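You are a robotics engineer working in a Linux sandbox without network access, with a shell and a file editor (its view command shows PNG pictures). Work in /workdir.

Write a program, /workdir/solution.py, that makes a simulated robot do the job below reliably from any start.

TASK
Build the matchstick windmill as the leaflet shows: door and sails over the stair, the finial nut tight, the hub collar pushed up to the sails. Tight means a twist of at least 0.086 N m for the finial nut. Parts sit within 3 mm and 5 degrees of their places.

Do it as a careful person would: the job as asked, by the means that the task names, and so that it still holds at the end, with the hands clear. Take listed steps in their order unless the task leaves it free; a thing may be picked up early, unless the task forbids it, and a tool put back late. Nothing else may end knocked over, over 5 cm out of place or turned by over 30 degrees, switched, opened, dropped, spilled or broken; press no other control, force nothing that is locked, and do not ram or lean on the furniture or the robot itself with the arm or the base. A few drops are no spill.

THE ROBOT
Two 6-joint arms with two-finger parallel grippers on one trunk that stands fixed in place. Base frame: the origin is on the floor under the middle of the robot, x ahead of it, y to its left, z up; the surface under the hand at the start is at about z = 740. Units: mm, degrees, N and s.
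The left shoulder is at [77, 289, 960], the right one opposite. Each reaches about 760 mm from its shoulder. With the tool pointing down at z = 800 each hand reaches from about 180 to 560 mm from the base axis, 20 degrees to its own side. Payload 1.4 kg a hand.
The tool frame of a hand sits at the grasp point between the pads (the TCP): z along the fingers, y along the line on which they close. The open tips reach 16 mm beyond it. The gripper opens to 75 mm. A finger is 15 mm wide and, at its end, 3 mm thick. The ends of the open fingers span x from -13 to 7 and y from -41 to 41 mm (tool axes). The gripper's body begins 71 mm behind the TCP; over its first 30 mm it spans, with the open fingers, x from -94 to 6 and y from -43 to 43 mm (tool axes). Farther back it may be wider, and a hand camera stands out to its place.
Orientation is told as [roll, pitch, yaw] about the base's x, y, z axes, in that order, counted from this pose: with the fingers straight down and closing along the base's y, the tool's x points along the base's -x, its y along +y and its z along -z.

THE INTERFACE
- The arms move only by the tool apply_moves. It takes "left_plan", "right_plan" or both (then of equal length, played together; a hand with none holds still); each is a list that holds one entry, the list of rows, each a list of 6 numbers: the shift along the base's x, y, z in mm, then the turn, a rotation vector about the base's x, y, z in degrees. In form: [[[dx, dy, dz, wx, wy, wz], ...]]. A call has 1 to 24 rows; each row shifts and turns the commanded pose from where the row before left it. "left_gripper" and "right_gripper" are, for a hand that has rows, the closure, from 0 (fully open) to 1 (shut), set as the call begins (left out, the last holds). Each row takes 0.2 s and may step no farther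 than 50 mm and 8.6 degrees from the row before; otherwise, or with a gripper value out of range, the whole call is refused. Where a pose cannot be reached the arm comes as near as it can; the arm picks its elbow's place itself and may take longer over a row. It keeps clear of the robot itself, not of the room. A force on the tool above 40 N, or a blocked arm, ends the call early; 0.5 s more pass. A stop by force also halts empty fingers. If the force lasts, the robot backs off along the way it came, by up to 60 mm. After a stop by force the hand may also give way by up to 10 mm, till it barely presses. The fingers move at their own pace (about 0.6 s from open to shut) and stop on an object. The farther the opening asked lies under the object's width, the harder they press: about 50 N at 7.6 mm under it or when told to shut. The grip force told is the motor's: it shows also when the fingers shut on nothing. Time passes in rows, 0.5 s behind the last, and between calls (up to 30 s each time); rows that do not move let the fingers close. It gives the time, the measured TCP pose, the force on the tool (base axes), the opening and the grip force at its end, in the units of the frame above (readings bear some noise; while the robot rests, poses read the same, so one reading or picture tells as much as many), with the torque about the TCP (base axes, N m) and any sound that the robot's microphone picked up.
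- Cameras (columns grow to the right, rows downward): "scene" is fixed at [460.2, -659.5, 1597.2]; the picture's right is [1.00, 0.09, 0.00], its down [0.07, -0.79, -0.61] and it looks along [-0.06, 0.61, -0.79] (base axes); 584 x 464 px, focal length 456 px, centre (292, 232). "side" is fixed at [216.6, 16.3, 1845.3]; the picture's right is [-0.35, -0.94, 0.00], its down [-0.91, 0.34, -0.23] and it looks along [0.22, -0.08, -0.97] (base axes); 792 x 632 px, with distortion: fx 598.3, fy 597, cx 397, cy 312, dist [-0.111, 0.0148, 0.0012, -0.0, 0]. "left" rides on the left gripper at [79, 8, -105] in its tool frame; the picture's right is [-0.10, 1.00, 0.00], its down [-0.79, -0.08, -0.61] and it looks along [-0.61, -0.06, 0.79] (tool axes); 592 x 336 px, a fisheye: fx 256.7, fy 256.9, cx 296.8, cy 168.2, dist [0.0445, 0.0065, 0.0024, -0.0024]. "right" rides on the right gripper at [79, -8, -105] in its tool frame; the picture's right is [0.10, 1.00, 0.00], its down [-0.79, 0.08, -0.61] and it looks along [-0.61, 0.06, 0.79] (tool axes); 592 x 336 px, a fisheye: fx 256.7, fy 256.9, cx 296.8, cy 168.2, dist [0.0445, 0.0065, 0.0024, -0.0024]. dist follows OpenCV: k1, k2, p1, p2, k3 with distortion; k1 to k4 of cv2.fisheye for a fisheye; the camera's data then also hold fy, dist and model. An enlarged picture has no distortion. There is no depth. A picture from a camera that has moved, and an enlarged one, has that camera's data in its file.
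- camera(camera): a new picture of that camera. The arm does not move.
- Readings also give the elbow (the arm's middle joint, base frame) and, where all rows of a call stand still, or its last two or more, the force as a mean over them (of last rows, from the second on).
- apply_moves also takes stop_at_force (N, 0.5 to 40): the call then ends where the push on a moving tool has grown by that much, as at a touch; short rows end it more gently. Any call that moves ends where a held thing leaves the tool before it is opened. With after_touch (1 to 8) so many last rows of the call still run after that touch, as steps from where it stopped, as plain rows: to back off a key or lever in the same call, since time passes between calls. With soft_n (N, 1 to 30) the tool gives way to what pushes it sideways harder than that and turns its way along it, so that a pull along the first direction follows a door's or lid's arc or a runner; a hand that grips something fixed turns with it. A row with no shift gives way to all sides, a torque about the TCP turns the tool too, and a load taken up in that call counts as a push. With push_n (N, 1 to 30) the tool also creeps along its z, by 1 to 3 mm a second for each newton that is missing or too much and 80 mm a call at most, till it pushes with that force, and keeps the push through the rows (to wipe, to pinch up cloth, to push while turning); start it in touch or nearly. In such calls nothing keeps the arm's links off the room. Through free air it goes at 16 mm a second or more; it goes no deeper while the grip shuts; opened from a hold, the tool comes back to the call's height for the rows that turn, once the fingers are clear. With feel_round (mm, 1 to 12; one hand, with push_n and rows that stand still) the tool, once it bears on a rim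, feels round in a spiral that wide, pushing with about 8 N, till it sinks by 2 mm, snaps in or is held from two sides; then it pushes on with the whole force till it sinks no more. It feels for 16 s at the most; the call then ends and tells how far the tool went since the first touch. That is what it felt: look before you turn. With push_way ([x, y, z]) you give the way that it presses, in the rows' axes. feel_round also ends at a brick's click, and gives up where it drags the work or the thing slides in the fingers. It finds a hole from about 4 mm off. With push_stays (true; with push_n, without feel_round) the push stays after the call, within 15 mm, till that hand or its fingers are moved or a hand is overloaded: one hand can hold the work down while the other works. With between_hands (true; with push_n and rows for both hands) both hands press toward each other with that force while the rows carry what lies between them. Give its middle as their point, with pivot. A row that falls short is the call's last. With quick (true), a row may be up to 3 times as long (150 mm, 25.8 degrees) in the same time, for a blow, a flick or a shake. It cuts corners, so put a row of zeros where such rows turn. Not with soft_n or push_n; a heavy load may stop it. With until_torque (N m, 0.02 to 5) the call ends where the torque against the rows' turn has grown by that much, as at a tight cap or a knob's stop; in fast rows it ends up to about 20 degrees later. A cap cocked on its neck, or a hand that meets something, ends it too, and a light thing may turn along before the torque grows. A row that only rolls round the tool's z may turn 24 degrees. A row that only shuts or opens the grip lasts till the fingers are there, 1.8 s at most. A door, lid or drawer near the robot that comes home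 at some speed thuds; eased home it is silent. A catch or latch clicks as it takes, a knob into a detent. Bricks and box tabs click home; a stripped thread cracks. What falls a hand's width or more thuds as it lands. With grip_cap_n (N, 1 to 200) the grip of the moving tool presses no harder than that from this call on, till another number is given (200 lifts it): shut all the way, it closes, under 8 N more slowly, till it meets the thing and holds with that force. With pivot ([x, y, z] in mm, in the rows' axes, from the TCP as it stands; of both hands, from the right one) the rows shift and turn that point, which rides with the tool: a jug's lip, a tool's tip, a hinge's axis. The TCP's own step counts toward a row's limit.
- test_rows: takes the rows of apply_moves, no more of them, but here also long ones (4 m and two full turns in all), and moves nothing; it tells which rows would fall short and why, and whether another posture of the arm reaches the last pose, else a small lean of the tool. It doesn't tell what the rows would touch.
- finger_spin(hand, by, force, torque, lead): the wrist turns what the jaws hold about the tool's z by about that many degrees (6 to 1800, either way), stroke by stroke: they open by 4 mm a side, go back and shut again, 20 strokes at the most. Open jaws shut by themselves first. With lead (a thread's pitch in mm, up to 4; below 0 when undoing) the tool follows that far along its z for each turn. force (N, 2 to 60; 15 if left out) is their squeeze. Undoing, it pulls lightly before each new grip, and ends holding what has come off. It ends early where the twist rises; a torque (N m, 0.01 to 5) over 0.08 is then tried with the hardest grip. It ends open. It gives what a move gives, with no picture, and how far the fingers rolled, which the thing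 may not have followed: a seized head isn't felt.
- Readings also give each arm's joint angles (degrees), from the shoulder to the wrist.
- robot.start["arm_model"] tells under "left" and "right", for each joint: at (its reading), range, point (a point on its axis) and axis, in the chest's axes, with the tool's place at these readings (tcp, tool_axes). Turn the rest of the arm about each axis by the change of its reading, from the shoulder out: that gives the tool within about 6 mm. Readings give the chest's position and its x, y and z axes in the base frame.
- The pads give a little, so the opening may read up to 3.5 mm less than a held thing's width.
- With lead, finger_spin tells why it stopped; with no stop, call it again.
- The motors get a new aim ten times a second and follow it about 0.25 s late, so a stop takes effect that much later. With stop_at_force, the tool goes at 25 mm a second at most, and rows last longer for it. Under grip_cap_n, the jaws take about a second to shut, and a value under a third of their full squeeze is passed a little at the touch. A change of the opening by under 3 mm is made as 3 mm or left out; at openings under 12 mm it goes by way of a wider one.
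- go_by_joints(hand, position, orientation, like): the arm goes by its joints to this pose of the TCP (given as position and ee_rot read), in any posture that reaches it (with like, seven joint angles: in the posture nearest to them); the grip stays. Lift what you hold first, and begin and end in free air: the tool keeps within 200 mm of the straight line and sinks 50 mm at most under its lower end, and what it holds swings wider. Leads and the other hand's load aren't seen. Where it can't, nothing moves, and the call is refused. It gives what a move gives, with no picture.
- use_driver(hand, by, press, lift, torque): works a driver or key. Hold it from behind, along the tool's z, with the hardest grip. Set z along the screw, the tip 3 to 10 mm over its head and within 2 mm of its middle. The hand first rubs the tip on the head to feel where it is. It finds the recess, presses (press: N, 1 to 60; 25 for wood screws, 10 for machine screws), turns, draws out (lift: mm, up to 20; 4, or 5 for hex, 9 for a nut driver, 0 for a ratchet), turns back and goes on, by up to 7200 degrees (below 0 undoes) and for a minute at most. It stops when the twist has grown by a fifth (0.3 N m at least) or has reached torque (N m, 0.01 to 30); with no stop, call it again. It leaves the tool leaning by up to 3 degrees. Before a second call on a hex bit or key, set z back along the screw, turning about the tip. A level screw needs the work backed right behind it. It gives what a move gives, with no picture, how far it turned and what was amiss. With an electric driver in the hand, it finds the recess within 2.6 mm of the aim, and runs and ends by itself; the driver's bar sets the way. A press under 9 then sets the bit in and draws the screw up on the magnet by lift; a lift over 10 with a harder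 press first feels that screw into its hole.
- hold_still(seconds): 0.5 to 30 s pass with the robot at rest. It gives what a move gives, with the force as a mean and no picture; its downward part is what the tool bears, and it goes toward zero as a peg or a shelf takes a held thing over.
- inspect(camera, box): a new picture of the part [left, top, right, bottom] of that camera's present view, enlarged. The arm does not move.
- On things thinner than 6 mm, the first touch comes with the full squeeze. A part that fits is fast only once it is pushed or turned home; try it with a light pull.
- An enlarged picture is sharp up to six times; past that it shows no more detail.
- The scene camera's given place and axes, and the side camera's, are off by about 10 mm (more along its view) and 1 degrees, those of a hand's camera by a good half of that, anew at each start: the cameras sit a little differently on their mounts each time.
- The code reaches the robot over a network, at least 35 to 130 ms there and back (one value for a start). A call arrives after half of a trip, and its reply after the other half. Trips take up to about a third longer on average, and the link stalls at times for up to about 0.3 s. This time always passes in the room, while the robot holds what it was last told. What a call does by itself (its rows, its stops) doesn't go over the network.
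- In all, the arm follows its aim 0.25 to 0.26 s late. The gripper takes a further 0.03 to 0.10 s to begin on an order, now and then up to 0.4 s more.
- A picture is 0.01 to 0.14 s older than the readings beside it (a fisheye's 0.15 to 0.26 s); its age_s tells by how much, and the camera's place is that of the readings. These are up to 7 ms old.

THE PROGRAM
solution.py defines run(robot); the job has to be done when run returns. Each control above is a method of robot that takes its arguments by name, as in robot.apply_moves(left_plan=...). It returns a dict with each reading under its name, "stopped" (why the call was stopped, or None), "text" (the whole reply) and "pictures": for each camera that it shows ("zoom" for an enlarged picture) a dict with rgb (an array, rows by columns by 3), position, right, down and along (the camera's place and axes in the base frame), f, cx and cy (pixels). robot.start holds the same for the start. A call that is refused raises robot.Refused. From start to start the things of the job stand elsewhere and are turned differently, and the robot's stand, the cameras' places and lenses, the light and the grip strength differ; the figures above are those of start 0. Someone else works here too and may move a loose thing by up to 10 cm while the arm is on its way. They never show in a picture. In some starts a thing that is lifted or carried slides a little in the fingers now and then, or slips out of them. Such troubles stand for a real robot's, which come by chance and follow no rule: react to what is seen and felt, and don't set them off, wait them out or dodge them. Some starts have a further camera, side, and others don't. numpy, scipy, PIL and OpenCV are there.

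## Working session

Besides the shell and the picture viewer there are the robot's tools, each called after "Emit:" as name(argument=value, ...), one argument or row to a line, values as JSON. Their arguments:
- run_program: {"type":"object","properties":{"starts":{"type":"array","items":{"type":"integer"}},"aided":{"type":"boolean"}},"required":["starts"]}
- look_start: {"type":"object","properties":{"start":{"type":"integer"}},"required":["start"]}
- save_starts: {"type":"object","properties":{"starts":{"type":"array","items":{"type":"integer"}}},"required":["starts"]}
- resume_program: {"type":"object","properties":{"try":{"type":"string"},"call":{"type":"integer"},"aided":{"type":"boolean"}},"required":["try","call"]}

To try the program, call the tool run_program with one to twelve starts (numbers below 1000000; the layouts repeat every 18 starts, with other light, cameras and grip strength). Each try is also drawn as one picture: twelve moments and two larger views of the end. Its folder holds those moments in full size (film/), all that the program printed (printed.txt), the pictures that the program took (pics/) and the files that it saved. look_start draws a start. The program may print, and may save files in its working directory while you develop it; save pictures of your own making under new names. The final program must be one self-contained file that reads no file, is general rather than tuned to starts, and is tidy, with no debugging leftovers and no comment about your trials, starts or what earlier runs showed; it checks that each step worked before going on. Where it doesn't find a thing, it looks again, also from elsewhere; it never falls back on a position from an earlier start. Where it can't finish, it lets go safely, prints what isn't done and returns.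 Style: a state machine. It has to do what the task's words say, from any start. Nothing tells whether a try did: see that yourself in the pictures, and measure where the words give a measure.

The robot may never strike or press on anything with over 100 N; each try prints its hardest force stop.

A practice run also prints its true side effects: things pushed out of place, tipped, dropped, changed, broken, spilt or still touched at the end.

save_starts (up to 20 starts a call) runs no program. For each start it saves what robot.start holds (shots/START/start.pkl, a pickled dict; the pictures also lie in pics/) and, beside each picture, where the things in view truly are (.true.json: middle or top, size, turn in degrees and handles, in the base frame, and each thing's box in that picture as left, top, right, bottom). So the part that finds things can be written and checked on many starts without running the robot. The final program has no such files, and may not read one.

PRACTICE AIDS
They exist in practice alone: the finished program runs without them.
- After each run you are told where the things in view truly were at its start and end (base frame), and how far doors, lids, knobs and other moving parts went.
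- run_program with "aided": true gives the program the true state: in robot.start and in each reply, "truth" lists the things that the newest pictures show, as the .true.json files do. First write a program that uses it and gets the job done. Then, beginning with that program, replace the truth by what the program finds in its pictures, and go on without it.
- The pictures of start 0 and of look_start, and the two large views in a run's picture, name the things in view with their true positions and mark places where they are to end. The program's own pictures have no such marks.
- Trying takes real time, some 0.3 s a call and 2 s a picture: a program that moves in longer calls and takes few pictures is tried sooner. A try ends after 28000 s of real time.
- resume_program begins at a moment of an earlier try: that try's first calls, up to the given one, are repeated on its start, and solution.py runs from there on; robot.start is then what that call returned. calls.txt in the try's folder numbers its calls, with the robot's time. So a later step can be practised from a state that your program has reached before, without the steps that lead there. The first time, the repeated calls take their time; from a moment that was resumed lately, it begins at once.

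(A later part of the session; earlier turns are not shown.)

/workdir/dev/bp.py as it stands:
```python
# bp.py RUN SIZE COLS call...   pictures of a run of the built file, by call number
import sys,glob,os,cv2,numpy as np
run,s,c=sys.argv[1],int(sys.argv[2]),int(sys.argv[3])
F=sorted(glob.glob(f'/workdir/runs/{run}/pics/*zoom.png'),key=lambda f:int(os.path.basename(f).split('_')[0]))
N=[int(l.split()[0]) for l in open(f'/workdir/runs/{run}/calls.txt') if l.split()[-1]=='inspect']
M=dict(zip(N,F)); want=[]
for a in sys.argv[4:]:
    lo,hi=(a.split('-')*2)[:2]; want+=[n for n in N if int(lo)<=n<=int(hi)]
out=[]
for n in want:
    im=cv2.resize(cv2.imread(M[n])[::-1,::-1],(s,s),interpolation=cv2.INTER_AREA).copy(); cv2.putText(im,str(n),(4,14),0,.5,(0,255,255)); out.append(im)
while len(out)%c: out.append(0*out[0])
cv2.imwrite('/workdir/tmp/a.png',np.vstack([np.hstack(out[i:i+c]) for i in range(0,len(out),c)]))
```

View /workdir/tmp/a.png

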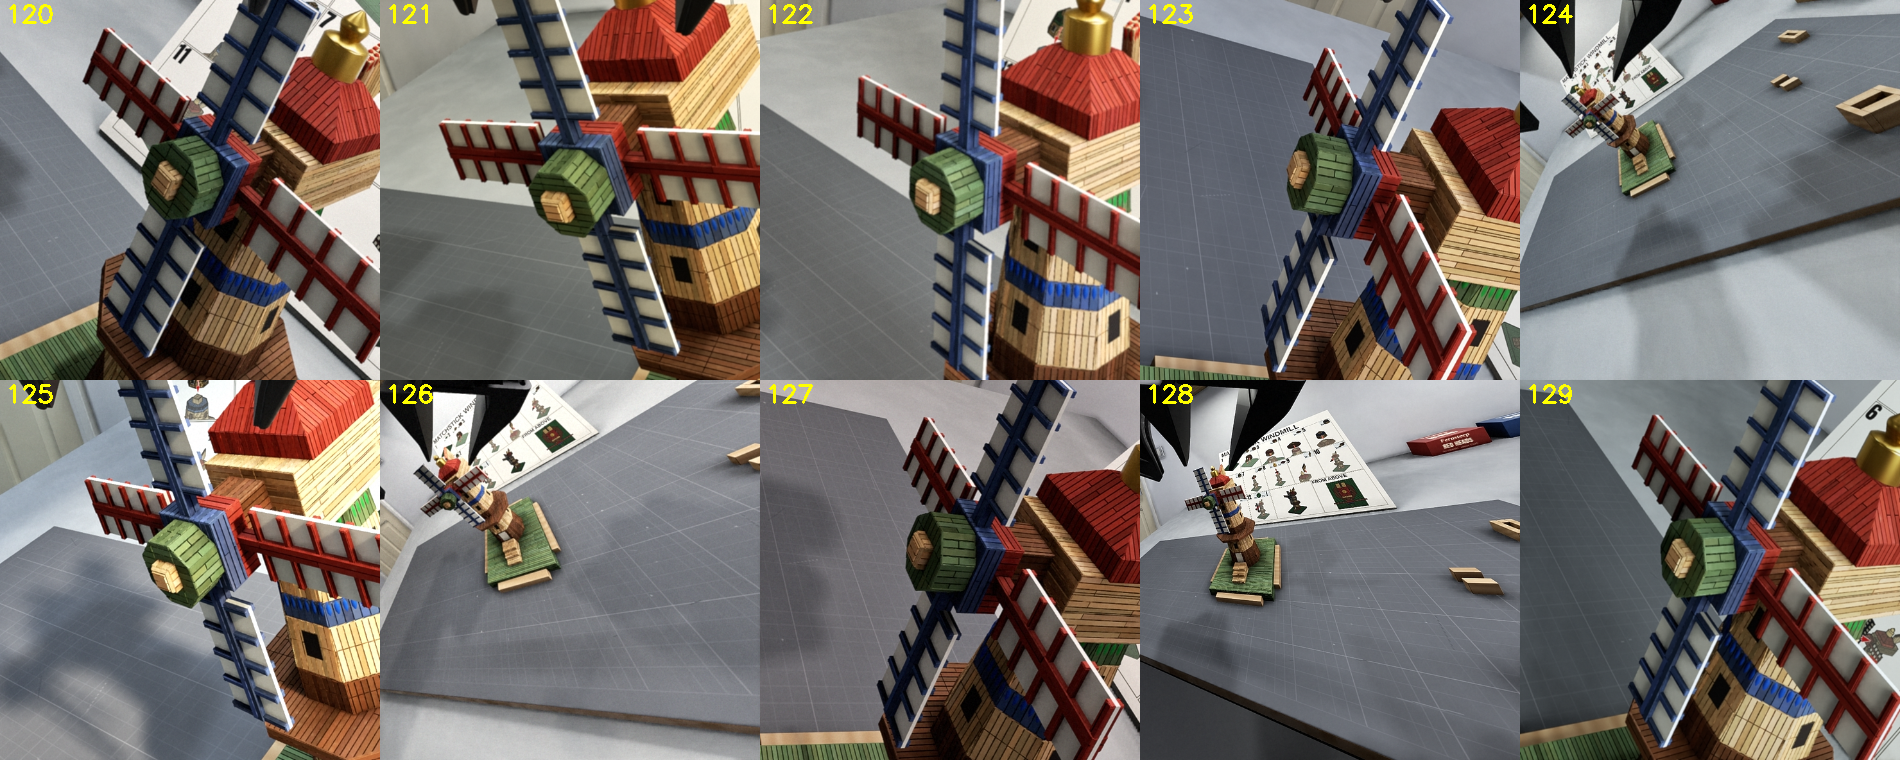

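```bash
cd /workdir; sed -n 121,200p src/m_screw.py; for r in runs/061_start{111,89,86,100,96,97,85,99} runs/055_start{67,68,70,71,79,81,82}; do echo -n "${r#runs/} "; grep " mill " $r/log.txt | tail -1 | sed 's/([0-9.]*)//g; s/cam.*//' | cut -c1-200; done
```

```text
    def survey_mill(self, hands, strained=False):
        """Fits all built parts from where some hands are; gives the parts that are not seen in their places."""
        scene, built = self.scene, [part for part in self.scene.parts if part.built]
        top = max(part.centre[2] + part.shape.radius for part in built)
        middle = np.r_[scene.ground.pose[:2, 3], (top + MAT_HEIGHT) / 2]
        views = [scene.look(hand, middle, (top - MAT_HEIGHT) / 2 + 25, strained and hand is hands[0]) for hand in hands]
        for part in built:
            self.find_again(part, views)
        guesses = [Guess(part.shape, part.pose, MILL_DOUBT) for part in built]
        fits = fit_together(guesses, views, scene.standing(built), 2.5)
        note('mill', built, fits, views)  #dev
        for part, fit in zip(built, fits):
            if fit.share > 0.3:
                part.pose = fit.pose
        if not strained:
            scene.adopt(hands, views)
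        return [part for part, fit in zip(built, fits) if fit.share <= 0.3 and fit.expected > 15]

    def face_mill(self):
        """Puts both cameras where they see the whole mill."""
        scene, built = self.scene, [part for part in self.scene.parts if part.built]
        points = np.array([part.centre for part in built] + [scene.ground.pose[:3, 3]])
        for hand in scene.hands:
            scene.park(hand)
        for hand in scene.hands:
            scene.face(hand, points, built, (300, 360, 420), scene.random.uniform(42, 58) * DEG)

    def asides(self, part, motions):
        """How far beside their places the things on a part would be after each of some motions."""
        return np.array([apply(motions, other.centre[None])[:, 0, 1] - apply(other.place(), other.shape.centre)[1]
                         for other in self.scene.built_on(part)])

    def excess_yaw(self, part):
        """How far a part is turned beyond the yaw that brings it, and what is on it, nearest to their places."""
        yaw, choices = gap(part.place(), part.pose)[5], np.radians(np.arange(-3, 3.1, 0.25))
        asides = self.asides(part, about(part.pose[:3, 3], turn(Z, choices - yaw)))
        return yaw - choices[np.argmin(((asides / 3) ** 4).sum(0) + (choices / (5 * DEG)) ** 4)]

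    def next_twist(self, tower, tolerance=1.1):
        """The turn of the tower's top that takes its lowest part that is turned too far toward its place."""
        *tiers, top = tower
        yaws = np.array([gap(part.place(), part.pose)[5] for part in tiers] + [self.excess_yaw(top)])
        note('yaws', yaws / DEG, self.asides(top, np.eye(4)[None]).T)  #dev
        strict = (np.abs(self.asides(top, np.eye(4)[None])) > 2).any()
        wrong = np.abs(yaws) > np.radians([2.2 + tolerance] * len(tiers) + [tolerance / (1 + strict)])
        return -yaws[wrong.argmax()] if wrong.any() else 0.0

    def straighten(self, tower, handle):
        """Turns the tower's parts back into line. Each joint has some play, and the upper ones give first."""
        scene = self.scene
        axis, yaw = tower[-1].pose[:3, 3], self.excess_yaw(tower[-1])
        motions = [about(axis, turn(Z, -share * yaw - beyond * np.sign(yaw) * DEG))
                   for share, beyond in ((0.5, 0), (1, 0), (1, min(abs(yaw) / DEG, 10)))]
        move = Planner(scene, handle).in_place(motions)
        hand, watcher = move.hand, scene.other(move.hand)
        scene.park(watcher)
        scene.travel(hand, handle.pose @ move.grasp.tool @ shift(0, 0, -BACK_OFF), move.pick_opening)
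        scene.watch(watcher, np.array([part.centre for part in tower]), tower,
                    [motion @ handle.pose @ move.grasp.tool for motion in motions])
        self.survey_mill([hand, watcher])
        self.reach_in(hand, handle.pose @ move.grasp.tool)
        self.close_on(hand, handle, move.grasp.width, 12)
        held = inv(hand.tool) @ handle.pose
        for _ in range(14):
            angle = np.clip(self.next_twist(tower), -7 * DEG, 7 * DEG)
            if not angle:
                break
            motion = about(axis, turn(Z, angle))
            hand.glide(motion @ pose(handle.pose[:3, :3], axis + handle.seat[:3, 3]) @ inv(held), 3)
            scene.move(tower[-1], motion @ tower[-1].pose)
            self.survey_mill([hand, watcher], strained=True)
        hand.grip(move.leave_opening)
        hand.back_off(BACK_OFF)
        self.survey_mill([hand, watcher])
061_start111 897  mill sta 0.7/1.0 doo 0.5/1.7 wid 0.8/2.4 gal 1.2/0.5 med 1.4/0.1 nar 1.6/0.9 hea 1.5/0.3 roo 2.2/0.5 fin 2.4/5.2 tai 1.1/2.3 win 2.2/2.4 red 2.7/1.9 blu 3.2/2.5 hub 3.5/3.0 
061_start89 970  mill sta 0.3/1.6 doo 0.3/1.7 wid 0.7/2.0 gal 1.2/1.2 med 1.4/0.2 nar 1.5/1.2 hea 1.4/1.9 roo 1.6/1.3 fin 1.4/2.4 tai 0.9/2.8 win 2.6/2.3 red 2.8/1.9 blu 3.3/2.5 hub 3.6/1.1 
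061_start86 1083  mill sta 0.3/2.3 doo 0.4/1.4 wid 0.7/1.9 gal 1.0/0.4 med 1.1/0.5 nar 1.6/0.8 hea 1.5/0.6 roo 2.4/0.2 fin 1.4/7.0 tai 0.8/1.8 win 2.3/2.4 red 2.9/2.0 blu 3.4/2.5 hub 3.5/2.7 
061_start100 1064  mill sta 0.4/1.5 doo 0.5/1.7 wid 0.8/1.7 gal 1.2/0.4 med 1.4/0.6 nar 1.6/1.0 hea 1.7/1.5 roo 2.1/0.3 fin 2.1/6.7 tai 1.5/3.0 win 2.1/2.5 red 2.3/3.0 blu 2.9/2.9 hub 3.0/1.6 
061_start96 916  mill sta 0.7/2.6 doo 0.4/1.9 wid 0.7/2.4 gal 1.1/1.9 med 1.6/1.7 nar 1.4/1.6 hea 1.6/1.4 roo 2.8/1.1 fin 1.6/1.3 tai 1.2/2.4 win 2.4/2.7 red 3.0/2.1 blu 3.4/2.4 hub 3.4/1.5 
061_start97 1088  mill sta 0.7/1.8 doo 0.9/0.7 wid 1.5/0.6 gal 1.9/0.5 med 2.0/0.4 nar 1.8/2.0 hea 1.4/0.5 roo 2.2/3.3 fin 1.8/5.6 tai 0.8/2.8 win 2.0/2.6 red 2.3/2.8 blu 3.0/3.1 hub 3.0/4.4 
061_start85 914  mill sta 0.3/1.1 doo 0.6/1.3 wid 0.9/0.7 gal 1.3/0.4 med 1.6/0.5 nar 1.8/0.3 hea 1.6/1.1 roo 2.5/0.9 fin 1.9/2.1 tai 3.7/2.5 win 2.3/2.0 red 2.7/2.2 blu 3.4/2.5 hub 3.5/2.3 
061_start99 867  mill sta 0.7/2.0 doo 0.4/1.9 wid 0.8/3.2 gal 1.2/2.4 med 1.2/0.4 nar 1.3/1.2 hea 1.3/0.6 roo 1.6/1.2 fin 1.6/0.3 tai 0.6/1.5 win 1.9/2.4 red 2.4/2.2 blu 3.0/2.6 hub 3.2/1.0 
055_start67 901  mill sta 0.4/2.0 doo 0.6/1.3 wid 0.8/1.2 gal 1.0/1.1 med 1.0/1.6 nar 1.0/1.4 hea 1.1/1.2 roo 1.8/1.2 fin 1.4/1.5 tai 1.1/2.8 win 2.0/2.4 red 2.5/2.0 blu 3.2/2.5 hub 3.3/2.8 
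055_start68 998  mill sta 0.4/2.6 doo 0.6/1.4 wid 0.9/3.2 gal 1.2/0.5 med 1.5/1.6 nar 1.5/1.0 hea 1.9/1.3 roo 2.7/1.4 fin 2.8/6.4 tai 1.2/2.1 win 3.0/2.6 red 3.3/2.3 blu 3.9/2.6 hub 3.8/2.0 
055_start70 1094  mill sta 0.5/1.3 doo 0.3/1.2 wid 0.7/2.2 gal 1.2/1.4 med 1.5/2.0 nar 1.5/0.9 hea 1.8/1.1 roo 2.4/3.4 fin 2.4/7.5 tai 2.2/2.8 win 2.2/2.2 red 2.6/1.9 blu 3.3/2.5 hub 3.4/3.6 
055_start71 985  mill sta 0.8/2.5 doo 0.9/0.4 wid 0.5/2.5 gal 1.2/1.6 med 1.9/2.3 nar 1.8/1.3 hea 2.2/1.2 roo 2.9/3.3 fin 3.2/6.1 tai 1.7/2.3 win 2.4/2.5 red 2.8/2.6 blu 3.4/2.5 hub 3.7/1.6 
055_start79 929  mill sta 0.6/1.7 doo 0.4/2.0 wid 0.9/2.4 gal 1.1/1.9 med 1.3/0.4 nar 1.4/0.6 hea 1.5/1.0 roo 2.5/0.8 fin 1.7/6.8 tai 0.5/3.1 win 2.5/2.8 red 3.2/3.4 blu 3.9/3.7 hub 4.1/3.6 
055_start81 916  mill sta 0.5/2.1 doo 0.6/0.8 wid 0.7/1.5 gal 1.1/1.5 med 1.4/0.9 nar 1.3/1.2 hea 1.4/0.4 roo 2.5/2.5 fin 2.1/5.1 tai 3.3/2.6 win 2.4/2.4 red 3.0/2.2 blu 3.5/2.5 hub 3.5/2.9 
055_start82 892  mill sta 0.6/1.7 doo 0.5/0.9 wid 0.7/1.6 gal 1.2/1.6 med 1.4/1.7 nar 1.6/1.3 hea 1.7/0.3 roo 2.1/0.4 fin 2.2/2.0 tai 1.1/2.3 win 2.1/1.9 red 2.6/1.9 blu 3.2/2.5 hub 3.4/4.0 
```

Emit:
run_program(
  starts=[130,131,132,133,134,135,136,137,138,139],
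)

```text
start 130: the program ran to its end; ended at 2385 s after 1254 calls; force stops 0; side effects: none; picture: runs/063_start130/film.png
truly, at the start (base frame, mm): door tier middle [398.0, 253.0, 772.0], turned -82.0 degrees; wide tier middle [204.0, -27.0, 768.0], turned 61.0 degrees; mill gallery middle [457.0, 386.0, 766.0], turned 72.0 degrees; medium tier middle [225.0, 117.0, 772.0], turned -127.0 degrees; narrow tier middle [503.0, 286.0, 772.0], turned 111.0 degrees; door stair middle [268.0, 225.0, 758.0], turned -65.0 degrees; mill head middle [421.0, -105.0, 781.0], turned -101.0 degrees; mill roof middle [421.0, -183.0, 763.0], turned 111.0 degrees; tail vane middle [443.0, -335.0, 778.0], turned -90.0 degrees; wind shaft middle [301.0, -110.0, 760.0], turned -90.0 degrees; sail arm middle [297.0, -210.0, 764.0], turned 178.0 degrees; sail arm middle [274.0, -245.0, 818.0], turned 175.0 degrees; hub collar middle [274.0, -340.0, 763.0], turned -90.0 degrees; finial nut middle [514.0, -277.0, 761.0], turned 106.0 degrees; mill ground middle [389.0, 30.0, 763.0], turned -90.0 degrees; windmill kit board middle [374.0, 30.0, 759.0], turned -90.0 degrees
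truly, at the end (base frame, mm): door tier middle [399.0, 30.0, 784.0], turned -92.0 degrees; wide tier middle [400.0, 30.0, 814.0], turned -91.0 degrees; mill gallery middle [400.0, 30.0, 838.0], turned -90.0 degrees; medium tier middle [400.0, 30.0, 862.0], turned 90.0 degrees; narrow tier middle [401.0, 30.0, 892.0], turned 90.0 degrees; door stair middle [351.0, 31.0, 770.0], turned -90.0 degrees; mill head middle [408.0, 30.0, 931.0], turned -89.0 degrees; mill roof middle [401.0, 30.0, 939.0], turned -178.0 degrees; tail vane middle [443.0, 31.0, 941.0], turned -89.0 degrees; wind shaft middle [357.0, 30.0, 916.0], turned -90.0 degrees; sail arm middle [351.0, 30.0, 915.0], turned -90.0 degrees; sail arm middle [344.0, 30.0, 915.0], turned 0.0 degrees; hub collar middle [334.0, 29.0, 914.0], turned -90.0 degrees; finial nut middle [401.0, 30.0, 962.0], turned -146.0 degrees; burnisher middle [289.0, -532.0, 779.0], turned -90.0 degrees; rubbing cork middle [219.0, -532.0, 771.0], turned -90.0 degrees
setback: the tail vane and its seat are not seen well
setback: the red sail does not go on
the windmill is built

start 131: the program ran to its end; ended at 1921 s after 963 calls; force stops 0; side effects: none; picture: runs/063_start131/film.png
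truly, at the start (base frame, mm): door tier middle [308.0, 73.0, 769.0], turned -11.0 degrees; wide tier middle [335.0, 470.0, 772.0], turned 19.0 degrees; mill gallery middle [581.0, 393.0, 766.0], turned 143.0 degrees; medium tier middle [531.0, 220.0, 772.0], turned 44.0 degrees; narrow tier middle [325.0, 163.0, 772.0], turned 21.0 degrees; door stair middle [342.0, 262.0, 758.0], turned 56.0 degrees; mill head middle [605.0, -39.0, 781.0], turned -167.0 degrees; mill roof middle [591.0, -336.0, 763.0], turned -143.0 degrees; tail vane middle [543.0, -285.0, 778.0], turned -90.0 degrees; wind shaft middle [400.0, -60.0, 760.0], turned -90.0 degrees; sail arm middle [453.0, -151.0, 764.0], turned -170.0 degrees; sail arm middle [374.0, -195.0, 818.0], turned 7.0 degrees; hub collar middle [374.0, -290.0, 763.0], turned -90.0 degrees; finial nut middle [326.0, -155.0, 760.0], turned 19.0 degrees; rubbing cork middle [319.0, -482.0, 771.0], turned -90.0 degrees; burnisher middle [389.0, -482.0, 779.0], turned -90.0 degrees
truly, at the end (base frame, mm): door tier middle [499.0, 80.0, 784.0], turned -92.0 degrees; wide tier middle [499.0, 80.0, 814.0], turned -90.0 degrees; mill gallery middle [500.0, 80.0, 838.0], turned 90.0 degrees; medium tier middle [500.0, 80.0, 862.0], turned 0.0 degrees; narrow tier middle [500.0, 80.0, 892.0], turned 90.0 degrees; door stair middle [451.0, 80.0, 770.0], turned -90.0 degrees; mill head middle [508.0, 80.0, 931.0], turned -90.0 degrees; mill roof middle [501.0, 80.0, 939.0], turned -178.0 degrees; tail vane middle [543.0, 80.0, 941.0], turned -90.0 degrees; wind shaft middle [457.0, 80.0, 916.0], turned -90.0 degrees; sail arm middle [451.0, 80.0, 915.0], turned 90.0 degrees; sail arm middle [444.0, 80.0, 915.0], turned 0.0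 degrees; hub collar middle [434.0, 80.0, 914.0], turned 90.0 degrees; finial nut middle [501.0, 80.0, 962.0], turned -104.0 degrees; rubbing cork middle [319.0, -482.0, 771.0], turned -90.0 degrees; burnisher middle [389.0, -482.0, 779.0], turned -90.0 degrees
the windmill is built

start 132: the program ran to its end; ended at 1705 s after 854 calls; force stops 0; side effects: none; picture: runs/063_start132/film.png
truly, at the start (base frame, mm): door tier middle [292.0, 323.0, 772.0], turned -134.0 degrees; wide tier middle [515.0, 478.0, 772.0], turned 164.0 degrees; mill gallery middle [458.0, 606.0, 765.0], turned 0.0 degrees; medium tier middle [295.0, 101.0, 772.0], turned 59.0 degrees; narrow tier middle [447.0, 315.0, 772.0], turned -12.0 degrees; door stair middle [257.0, 228.0, 752.0], turned -154.0 degrees; mill head middle [467.0, 17.0, 781.0], turned 175.0 degrees; mill roof middle [589.0, -182.0, 759.0], turned -66.0 degrees; tail vane middle [493.0, -185.0, 778.0], turned -90.0 degrees; wind shaft middle [350.0, 40.0, 760.0], turned -90.0 degrees; sail arm middle [545.0, 31.0, 764.0], turned -98.0 degrees; sail arm middle [324.0, -95.0, 818.0], turned -3.0 degrees; hub collar middle [324.0, -190.0, 763.0], turned -90.0 degrees; finial nut middle [387.0, 9.0, 761.0], turned 14.0 degrees; rubbing cork middle [269.0, -382.0, 771.0], turned -90.0 degrees; burnisher middle [339.0, -382.0, 779.0], turned -90.0 degrees
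truly, at the end (base frame, mm): door tier middle [449.0, 180.0, 784.0], turned -89.0 degrees; wide tier middle [449.0, 180.0, 814.0], turned -179.0 degrees; mill gallery middle [449.0, 180.0, 838.0], turned -90.0 degrees; medium tier middle [450.0, 180.0, 862.0], turned 90.0 degrees; narrow tier middle [450.0, 180.0, 892.0], turned 1.0 degrees; door stair middle [401.0, 180.0, 770.0], turned -90.0 degrees; mill head middle [458.0, 180.0, 931.0], turned -89.0 degrees; mill roof middle [451.0, 180.0, 939.0], turned 1.0 degrees; tail vane middle [492.0, 181.0, 941.0], turned -89.0 degrees; wind shaft middle [407.0, 179.0, 916.0], turned -90.0 degrees; sail arm middle [401.0, 179.0, 915.0], turned -90.0 degrees; sail arm middle [394.0, 179.0, 915.0], turned 0.0 degrees; hub collar middle [384.0, 179.0, 914.0], turned 90.0 degrees; finial nut middle [450.0, 180.0, 962.0], turned -134.0 degrees; rubbing cork middle [269.0, -382.0, 771.0], turned -90.0 degrees; burnisher middle [339.0, -382.0, 779.0], turned -90.0 degrees
the windmill is built

start 133: the program ran to its end; ended at 1632 s after 829 calls; force stops 0; side effects: none; picture: runs/063_start133/film.png
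truly, at the start (base frame, mm): door tier middle [442.0, 420.0, 772.0], turned 38.0 degrees; wide tier middle [298.0, 616.0, 768.0], turned 177.0 degrees; mill gallery middle [336.0, 428.0, 766.0], turned 167.0 degrees; medium tier middle [431.0, 578.0, 772.0], turned -33.0 degrees; narrow tier middle [304.0, 236.0, 772.0], turned 140.0 degrees; door stair middle [340.0, 334.0, 758.0], turned 177.0 degrees; mill head middle [349.0, -19.0, 781.0], turned -175.0 degrees; mill roof middle [502.0, -125.0, 763.0], turned -157.0 degrees; tail vane middle [493.0, -185.0, 778.0], turned -90.0 degrees; wind shaft middle [350.0, 40.0, 760.0], turned -90.0 degrees; sail arm middle [499.0, 33.0, 764.0], turned 156.0 degrees; sail arm middle [324.0, -95.0, 818.0], turned -12.0 degrees; hub collar middle [324.0, -190.0, 763.0], turned -90.0 degrees; finial nut middle [255.0, -168.0, 748.0], turned 142.0 degrees; windmill kit board middle [424.0, 180.0, 759.0], turned -90.0 degrees; mill ground middle [439.0, 180.0, 763.0], turned -90.0 degrees
truly, at the end (base frame, mm): door tier middle [449.0, 180.0, 784.0], turned -88.0 degrees; wide tier middle [449.0, 180.0, 814.0], turned -88.0 degrees; mill gallery middle [450.0, 181.0, 838.0], turned 2.0 degrees; medium tier middle [450.0, 180.0, 862.0], turned -89.0 degrees; narrow tier middle [450.0, 180.0, 892.0], turned 90.0 degrees; door stair middle [401.0, 180.0, 770.0], turned -90.0 degrees; mill head middle [458.0, 180.0, 931.0], turned -89.0 degrees; mill roof middle [451.0, 180.0, 939.0], turned -90.0 degrees; tail vane middle [493.0, 180.0, 941.0], turned -89.0 degrees; wind shaft middle [407.0, 180.0, 916.0], turned -90.0 degrees; sail arm middle [401.0, 180.0, 915.0], turned 90.0 degrees; sail arm middle [394.0, 180.0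, 915.0], turned 0.0 degrees; hub collar middle [384.0, 180.0, 914.0], turned -180.0 degrees; finial nut middle [451.0, 180.0, 962.0], turned -180.0 degrees; rubbing cork middle [269.0, -382.0, 771.0], turned -90.0 degrees; burnisher middle [339.0, -382.0, 779.0], turned -90.0 degrees
setback: the tail vane and its seat are not seen well
the windmill is built

start 134: the program ran to its end; ended at 2474 s after 1134 calls; force stops 0; side effects: none; picture: runs/063_start134/film.png
truly, at the start (base frame, mm): door tier middle [338.0, 213.0, 772.0], turned 113.0 degrees; wide tier middle [442.0, 317.0, 772.0], turned -56.0 degrees; mill gallery middle [448.0, 430.0, 766.0], turned 123.0 degrees; medium tier middle [351.0, 120.0, 772.0], turned 105.0 degrees; narrow tier middle [521.0, 237.0, 772.0], turned 30.0 degrees; door stair middle [357.0, 335.0, 758.0], turned 143.0 degrees; mill head middle [621.0, -282.0, 781.0], turned 69.0 degrees; mill roof middle [510.0, -335.0, 763.0], turned 17.0 degrees; tail vane middle [543.0, -285.0, 778.0], turned -90.0 degrees; wind shaft middle [400.0, -60.0, 760.0], turned -90.0 degrees; sail arm middle [337.0, -5.0, 764.0], turned 104.0 degrees; sail arm middle [374.0, -195.0, 818.0], turned 17.0 degrees; hub collar middle [374.0, -290.0, 763.0], turned -90.0 degrees; finial nut middle [401.0, -329.0, 761.0], turned 139.0 degrees; rubbing cork middle [319.0, -482.0, 771.0], turned -90.0 degrees; wax tin middle [319.0, -562.0, 760.0], turned -90.0 degrees
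truly, at the end (base frame, mm): door tier middle [499.0, 80.0, 784.0], turned -92.0 degrees; wide tier middle [499.0, 80.0, 814.0], turned 0.0 degrees; mill gallery middle [500.0, 80.0, 838.0], turned 90.0 degrees; medium tier middle [500.0, 79.0, 862.0], turned 90.0 degrees; narrow tier middle [500.0, 79.0, 892.0], turned 0.0 degrees; door stair middle [451.0, 80.0, 770.0], turned -90.0 degrees; mill head middle [508.0, 79.0, 931.0], turned -90.0 degrees; mill roof middle [501.0, 79.0, 939.0], turned 92.0 degrees; tail vane middle [543.0, 79.0, 941.0], turned -90.0 degrees; wind shaft middle [457.0, 79.0, 916.0], turned -90.0 degrees; sail arm middle [451.0, 80.0, 915.0], turned 90.0 degrees; sail arm middle [444.0, 80.0, 915.0], turned 0.0 degrees; hub collar middle [434.0, 80.0, 914.0], turned -90.0 degrees; finial nut middle [501.0, 79.0, 962.0], turned -102.0 degrees; rubbing cork middle [319.0, -482.0, 771.0], turned -90.0 degrees; burnisher middle [389.0, -482.0, 779.0], turned -90.0 degrees
setback: the left arm was stopped: stopped in row 22 (left hand): the held thing left the tool; the commanded pose is now the measured one
setback: the right arm was stopped: stopped in row 8 (right hand): the held thing left the tool; the commanded pose is now the measured one
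setback: the right arm was stopped: stopped in row 5 (right hand): the held thing left the tool; the commanded pose is now the measured one
setback: the right arm was stopped: stopped in row 16 (right hand): the held thing left the tool; the commanded pose is now the measured one
setback: the left arm fell short
the windmill is built

start 135: the program ran to its end; ended at 1719 s after 874 calls; force stops 0; side effects: none; picture: runs/063_start135/film.png
truly, at the start (base frame, mm): door tier middle [572.0, 264.0, 772.0], turned -95.0 degrees; wide tier middle [349.0, 492.0, 772.0], turned 97.0 degrees; mill gallery middle [572.0, 448.0, 766.0], turned -14.0 degrees; medium tier middle [442.0, 549.0, 772.0], turned -89.0 degrees; narrow tier middle [368.0, 343.0, 772.0], turned 170.0 degrees; door stair middle [494.0, 430.0, 758.0], turned 172.0 degrees; mill head middle [613.0, -209.0, 781.0], turned -179.0 degrees; mill roof middle [467.0, -81.0, 763.0], turned 69.0 degrees; tail vane middle [543.0, -235.0, 778.0], turned -90.0 degrees; wind shaft middle [401.0, -10.0, 760.0], turned -90.0 degrees; sail arm middle [398.0, 19.0, 764.0], turned 176.0 degrees; sail arm middle [374.0, -145.0, 818.0], turned -174.0 degrees; hub collar middle [374.0, -240.0, 763.0], turned -90.0 degrees; finial nut middle [595.0, 95.0, 761.0], turned -141.0 degrees; rubbing cork middle [319.0, -432.0, 771.0], turned -90.0 degrees; burnisher middle [389.0, -432.0, 779.0], turned -90.0 degrees
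truly, at the end (base frame, mm): door tier middle [499.0, 130.0, 784.0], turned -88.0 degrees; wide tier middle [499.0, 130.0, 814.0], turned 92.0 degrees; mill gallery middle [499.0, 130.0, 838.0], turned -90.0 degrees; medium tier middle [499.0, 130.0, 862.0], turned -90.0 degrees; narrow tier middle [500.0, 130.0, 892.0], turned -180.0 degrees; door stair middle [451.0, 131.0, 770.0], turned -90.0 degrees; mill head middle [508.0, 130.0, 931.0], turned -90.0 degrees; mill roof middle [500.0, 130.0, 939.0], turned 90.0 degrees; tail vane middle [542.0, 130.0, 941.0], turned -90.0 degrees; wind shaft middle [456.0, 130.0, 916.0], turned -90.0 degrees; sail arm middle [450.0, 129.0, 915.0], turned 89.0 degrees; sail arm middle [443.0, 129.0, 915.0], turned 1.0 degrees; hub collar middle [434.0, 129.0, 914.0], turned -91.0 degrees; finial nut middle [500.0, 130.0, 962.0], turned -38.0 degrees; rubbing cork middle [319.0, -432.0, 771.0], turned -90.0 degrees; burnisher middle [389.0, -432.0, 779.0], turned -90.0 degrees
the windmill is built

start 136: the program ran to its end; ended at 2167 s after 1035 calls; force stops 0; side effects: none; picture: runs/063_start136/film.png
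truly, at the start (base frame, mm): door tier middle [453.0, 319.0, 772.0], turned -107.0 degrees; wide tier middle [573.0, 540.0, 772.0], turned -151.0 degrees; mill gallery middle [604.0, 445.0, 766.0], turned -90.0 degrees; medium tier middle [353.0, 209.0, 767.0], turned 79.0 degrees; narrow tier middle [518.0, 429.0, 772.0], turned -63.0 degrees; door stair middle [363.0, 483.0, 754.0], turned 100.0 degrees; mill head middle [684.0, -163.0, 779.0], turned 111.0 degrees; mill roof middle [486.0, -251.0, 760.0], turned 162.0 degrees; tail vane middle [593.0, -185.0, 778.0], turned -90.0 degrees; wind shaft middle [450.0, 40.0, 760.0], turned -90.0 degrees; sail arm middle [609.0, -43.0, 764.0], turned 108.0 degrees; sail arm middle [424.0, -95.0, 818.0], turned -167.0 degrees; hub collar middle [424.0, -190.0, 763.0], turned -90.0 degrees; finial nut middle [399.0, 115.0, 761.0], turned -33.0 degrees; rubbing cork middle [369.0, -382.0, 771.0], turned -90.0 degrees; wax tin middle [369.0, -462.0, 760.0], turned -90.0 degrees
truly, at the end (base frame, mm): door tier middle [549.0, 180.0, 784.0], turned -91.0 degrees; wide tier middle [549.0, 180.0, 814.0], turned -179.0 degrees; mill gallery middle [550.0, 180.0, 838.0], turned -179.0 degrees; medium tier middle [550.0, 179.0, 862.0], turned 180.0 degrees; narrow tier middle [550.0, 180.0, 892.0], turned -90.0 degrees; door stair middle [501.0, 180.0, 770.0], turned -90.0 degrees; mill head middle [557.0, 180.0, 931.0], turned -90.0 degrees; mill roof middle [549.0, 180.0, 939.0], turned -178.0 degrees; tail vane middle [591.0, 180.0, 941.0], turned -90.0 degrees; wind shaft middle [505.0, 180.0, 916.0], turned -90.0 degrees; sail arm middle [499.0, 180.0, 915.0], turned 90.0 degrees; sail arm middle [492.0, 180.0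, 915.0], turned -1.0 degrees; hub collar middle [483.0, 180.0, 914.0], turned -90.0 degrees; finial nut middle [549.0, 180.0, 962.0], turned -122.0 degrees; rubbing cork middle [369.0, -382.0, 771.0], turned -90.0 degrees; wax tin middle [369.0, -462.0, 760.0], turned -90.0 degrees
setback: the fingers have not closed on the gallery as they should
setback: the left arm was stopped: stopped in row 6 (left hand): the held thing left the tool; the commanded pose is now the measured one
the windmill is built

start 137: the program ran to its end; ended at 2127 s after 991 calls; force stops 0; side effects: none; picture: runs/063_start137/film.png
truly, at the start (base frame, mm): door tier middle [497.0, 390.0, 772.0], turned -151.0 degrees; wide tier middle [355.0, 206.0, 772.0], turned -162.0 degrees; mill gallery middle [315.0, 429.0, 765.0], turned 24.0 degrees; medium tier middle [430.0, 591.0, 772.0], turned 26.0 degrees; narrow tier middle [597.0, 499.0, 772.0], turned -130.0 degrees; door stair middle [363.0, 294.0, 758.0], turned 45.0 degrees; mill head middle [489.0, 113.0, 781.0], turned -35.0 degrees; mill roof middle [319.0, -198.0, 759.0], turned 39.0 degrees; tail vane middle [543.0, -135.0, 778.0], turned -90.0 degrees; wind shaft middle [400.0, 90.0, 760.0], turned -90.0 degrees; sail arm middle [529.0, -35.0, 764.0], turned 24.0 degrees; sail arm middle [374.0, -45.0, 818.0], turned -10.0 degrees; hub collar middle [374.0, -140.0, 763.0], turned -90.0 degrees; finial nut middle [675.0, -82.0, 748.0], turned 175.0 degrees; rubbing cork middle [319.0, -332.0, 771.0], turned -90.0 degrees; burnisher middle [389.0, -332.0, 779.0], turned -90.0 degrees
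truly, at the end (base frame, mm): door tier middle [499.0, 230.0, 784.0], turned -91.0 degrees; wide tier middle [499.0, 230.0, 814.0], turned 1.0 degrees; mill gallery middle [499.0, 229.0, 838.0], turned 0.0 degrees; medium tier middle [499.0, 229.0, 862.0], turned 0.0 degrees; narrow tier middle [499.0, 229.0, 892.0], turned -90.0 degrees; door stair middle [451.0, 230.0, 770.0], turned -90.0 degrees; mill head middle [507.0, 229.0, 931.0], turned -90.0 degrees; mill roof middle [499.0, 229.0, 939.0], turned 179.0 degrees; tail vane middle [542.0, 229.0, 941.0], turned -90.0 degrees; wind shaft middle [456.0, 230.0, 916.0], turned -90.0 degrees; sail arm middle [450.0, 230.0, 915.0], turned -90.0 degrees; sail arm middle [442.0, 230.0, 915.0], turned 0.0 degrees; hub collar middle [374.0, -140.0, 763.0], turned -90.0 degrees; finial nut middle [500.0, 229.0, 962.0], turned -163.0 degrees; rubbing cork middle [319.0, -332.0, 771.0], turned -90.0 degrees; wax tin middle [319.0, -412.0, 760.0], turned -90.0 degrees
not done: the hub collar is not on

start 138: the program ran to its end; ended at 1999 s after 1011 calls; force stops 0; side effects: none; picture: runs/063_start138/film.png
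truly, at the start (base frame, mm): door tier middle [588.0, 494.0, 772.0], turned -99.0 degrees; wide tier middle [334.0, 125.0, 772.0], turned -72.0 degrees; mill gallery middle [307.0, 399.0, 763.0], turned 11.0 degrees; medium tier middle [473.0, 527.0, 772.0], turned -1.0 degrees; narrow tier middle [416.0, 409.0, 772.0], turned 32.0 degrees; door stair middle [365.0, 235.0, 758.0], turned 53.0 degrees; mill head middle [590.0, -15.0, 781.0], turned 56.0 degrees; mill roof middle [557.0, -169.0, 763.0], turned 180.0 degrees; tail vane middle [543.0, -235.0, 778.0], turned -90.0 degrees; wind shaft middle [401.0, -10.0, 760.0], turned -90.0 degrees; sail arm middle [402.0, -218.0, 764.0], turned 85.0 degrees; sail arm middle [374.0, -145.0, 818.0], turned -99.0 degrees; hub collar middle [374.0, -240.0, 763.0], turned -90.0 degrees; finial nut middle [425.0, -120.0, 761.0], turned -111.0 degrees; rubbing cork middle [319.0, -432.0, 771.0], turned -90.0 degrees; burnisher middle [389.0, -432.0, 779.0], turned -90.0 degrees
truly, at the end (base frame, mm): door tier middle [499.0, 130.0, 784.0], turned -89.0 degrees; wide tier middle [500.0, 130.0, 814.0], turned 1.0 degrees; mill gallery middle [500.0, 131.0, 838.0], turned -179.0 degrees; medium tier middle [500.0, 130.0, 862.0], turned 1.0 degrees; narrow tier middle [501.0, 130.0, 892.0], turned 1.0 degrees; door stair middle [451.0, 130.0, 770.0], turned -90.0 degrees; mill head middle [509.0, 131.0, 931.0], turned -89.0 degrees; mill roof middle [501.0, 131.0, 939.0], turned -180.0 degrees; tail vane middle [543.0, 131.0, 941.0], turned -89.0 degrees; wind shaft middle [457.0, 130.0, 916.0], turned -89.0 degrees; sail arm middle [451.0, 130.0, 915.0], turned 90.0 degrees; sail arm middle [444.0, 130.0, 915.0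], turned 2.0 degrees; hub collar middle [435.0, 129.0, 914.0], turned 90.0 degrees; finial nut middle [501.0, 131.0, 962.0], turned -87.0 degrees; rubbing cork middle [319.0, -432.0, 771.0], turned -90.0 degrees; burnisher middle [389.0, -432.0, 779.0], turned -90.0 degrees
the windmill is built

start 139: the program ran to its end; ended at 1827 s after 913 calls; force stops 0; side effects: none; picture: runs/063_start139/film.png
truly, at the start (base frame, mm): door tier middle [535.0, 192.0, 772.0], turned 157.0 degrees; wide tier middle [307.0, 519.0, 768.0], turned -30.0 degrees; mill gallery middle [306.0, 371.0, 766.0], turned 160.0 degrees; medium tier middle [335.0, 217.0, 772.0], turned 25.0 degrees; narrow tier middle [440.0, 278.0, 772.0], turned 59.0 degrees; door stair middle [406.0, 360.0, 758.0], turned -32.0 degrees; mill head middle [276.0, 101.0, 781.0], turned -7.0 degrees; mill roof middle [529.0, -160.0, 763.0], turned 149.0 degrees; tail vane middle [493.0, -285.0, 778.0], turned -90.0 degrees; wind shaft middle [351.0, -60.0, 760.0], turned -90.0 degrees; sail arm middle [327.0, -93.0, 764.0], turned -176.0 degrees; sail arm middle [324.0, -195.0, 818.0], turned -15.0 degrees; hub collar middle [324.0, -290.0, 763.0], turned -90.0 degrees; finial nut middle [257.0, -54.0, 749.0], turned 120.0 degrees; mill ground middle [439.0, 80.0, 763.0], turned -90.0 degrees; windmill kit board middle [424.0, 80.0, 759.0], turned -90.0 degrees
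truly, at the end (base frame, mm): door tier middle [449.0, 80.0, 784.0], turned -88.0 degrees; wide tier middle [449.0, 81.0, 814.0], turned 1.0 degrees; mill gallery middle [449.0, 81.0, 838.0], turned -89.0 degrees; medium tier middle [450.0, 81.0, 862.0], turned 0.0 degrees; narrow tier middle [449.0, 81.0, 892.0], turned 90.0 degrees; door stair middle [401.0, 81.0, 770.0], turned -90.0 degrees; mill head middle [456.0, 82.0, 931.0], turned -90.0 degrees; mill roof middle [449.0, 82.0, 939.0], turned 88.0 degrees; tail vane middle [491.0, 82.0, 941.0], turned -90.0 degrees; wind shaft middle [405.0, 81.0, 916.0], turned -89.0 degrees; sail arm middle [399.0, 81.0, 915.0], turned 91.0 degrees; sail arm middle [392.0, 81.0, 915.0], turned 0.0 degrees; hub collar middle [382.0, 81.0, 914.0], turned 91.0 degrees; finial nut middle [449.0, 82.0, 962.0], turned -87.0 degrees; rubbing cork middle [269.0, -482.0, 771.0], turned -90.0 degrees; burnisher middle [339.0, -482.0, 779.0], turned -90.0 degrees
the windmill is built
```

```bash
cd /workdir; export OMP_NUM_THREADS=1; cmp solution.py runs/063_start137/solution.py && echo same; cat runs/063_start137/printed.txt; tail -112 runs/063_start137/calls.txt | awk '{printf "%s:%s(%d) ", $1, substr($4,1,2), $2}'; echo; python3 dev/bp.py 063_start137 230 8 905-991
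```

```text
same
not done: the hub collar is not on
880:ap(1790) 881:ap(1793) 882:in(1793) 883:ap(1798) 884:ap(1804) 885:ap(1807) 886:in(1807) 887:ap(1814) 888:ap(1817) 889:ap(1818) 890:ap(1822) 891:in(1822) 892:ap(1826) 893:ap(1832) 894:ap(1835) 895:in(1835) 896:ap(1843) 897:ap(1845) 898:ap(1846) 899:ap(1850) 900:in(1850) 901:ap(1854) 902:ap(1860) 903:ap(1863) 904:in(1863) 905:ap(1870) 906:ap(1873) 907:ap(1874) 908:ap(1878) 909:in(1878) 910:ap(1882) 911:ap(1888) 912:ap(1891) 913:in(1891) 914:ap(1899) 915:ap(1901) 916:ap(1902) 917:ap(1906) 918:in(1906) 919:ap(1910) 920:ap(1916) 921:ap(1919) 922:in(1919) 923:ap(1926) 924:ap(1929) 925:ap(1930) 926:ap(1934) 927:in(1934) 928:ap(1938) 929:ap(1944) 930:ap(1947) 931:in(1947) 932:ap(1955) 933:ap(1957) 934:ap(1958) 935:ap(1962) 936:in(1962) 937:ap(1967) 938:ap(1972) 939:ap(1975) 940:in(1975) 941:ap(1983) 942:ap(1985) 943:ap(1986) 944:ap(1990) 945:in(1990) 946:ap(1994) 947:ap(2000) 948:ap(2003) 949:in(2003) 950:ap(2010) 951:ap(2013) 952:ap(2014) 953:ap(2018) 954:in(2018) 955:ap(2022) 956:ap(2028) 957:ap(2031) 958:in(2031) 959:ap(2037) 960:ap(2040) 961:in(2040) 962:ap(2046) 963:ap(2049) 964:in(2049) 965:in(2049) 966:ap(2057) 967:ap(2059) 968:ap(2060) 969:ap(2064) 970:in(2064) 971:ap(2069) 972:ap(2075) 973:ap(2077) 974:in(2077) 975:ap(2083) 976:ap(2086) 977:in(2086) 978:ap(2094) 979:ap(2096) 980:ap(2097) 981:ap(2101) 982:in(2101) 983:ap(2106) 984:ap(2111) 985:ap(2114) 986:in(2114) 987:in(2114) 988:go(2117) 989:go(2118) 990:ap(2124) 991:ap(2126) 
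```

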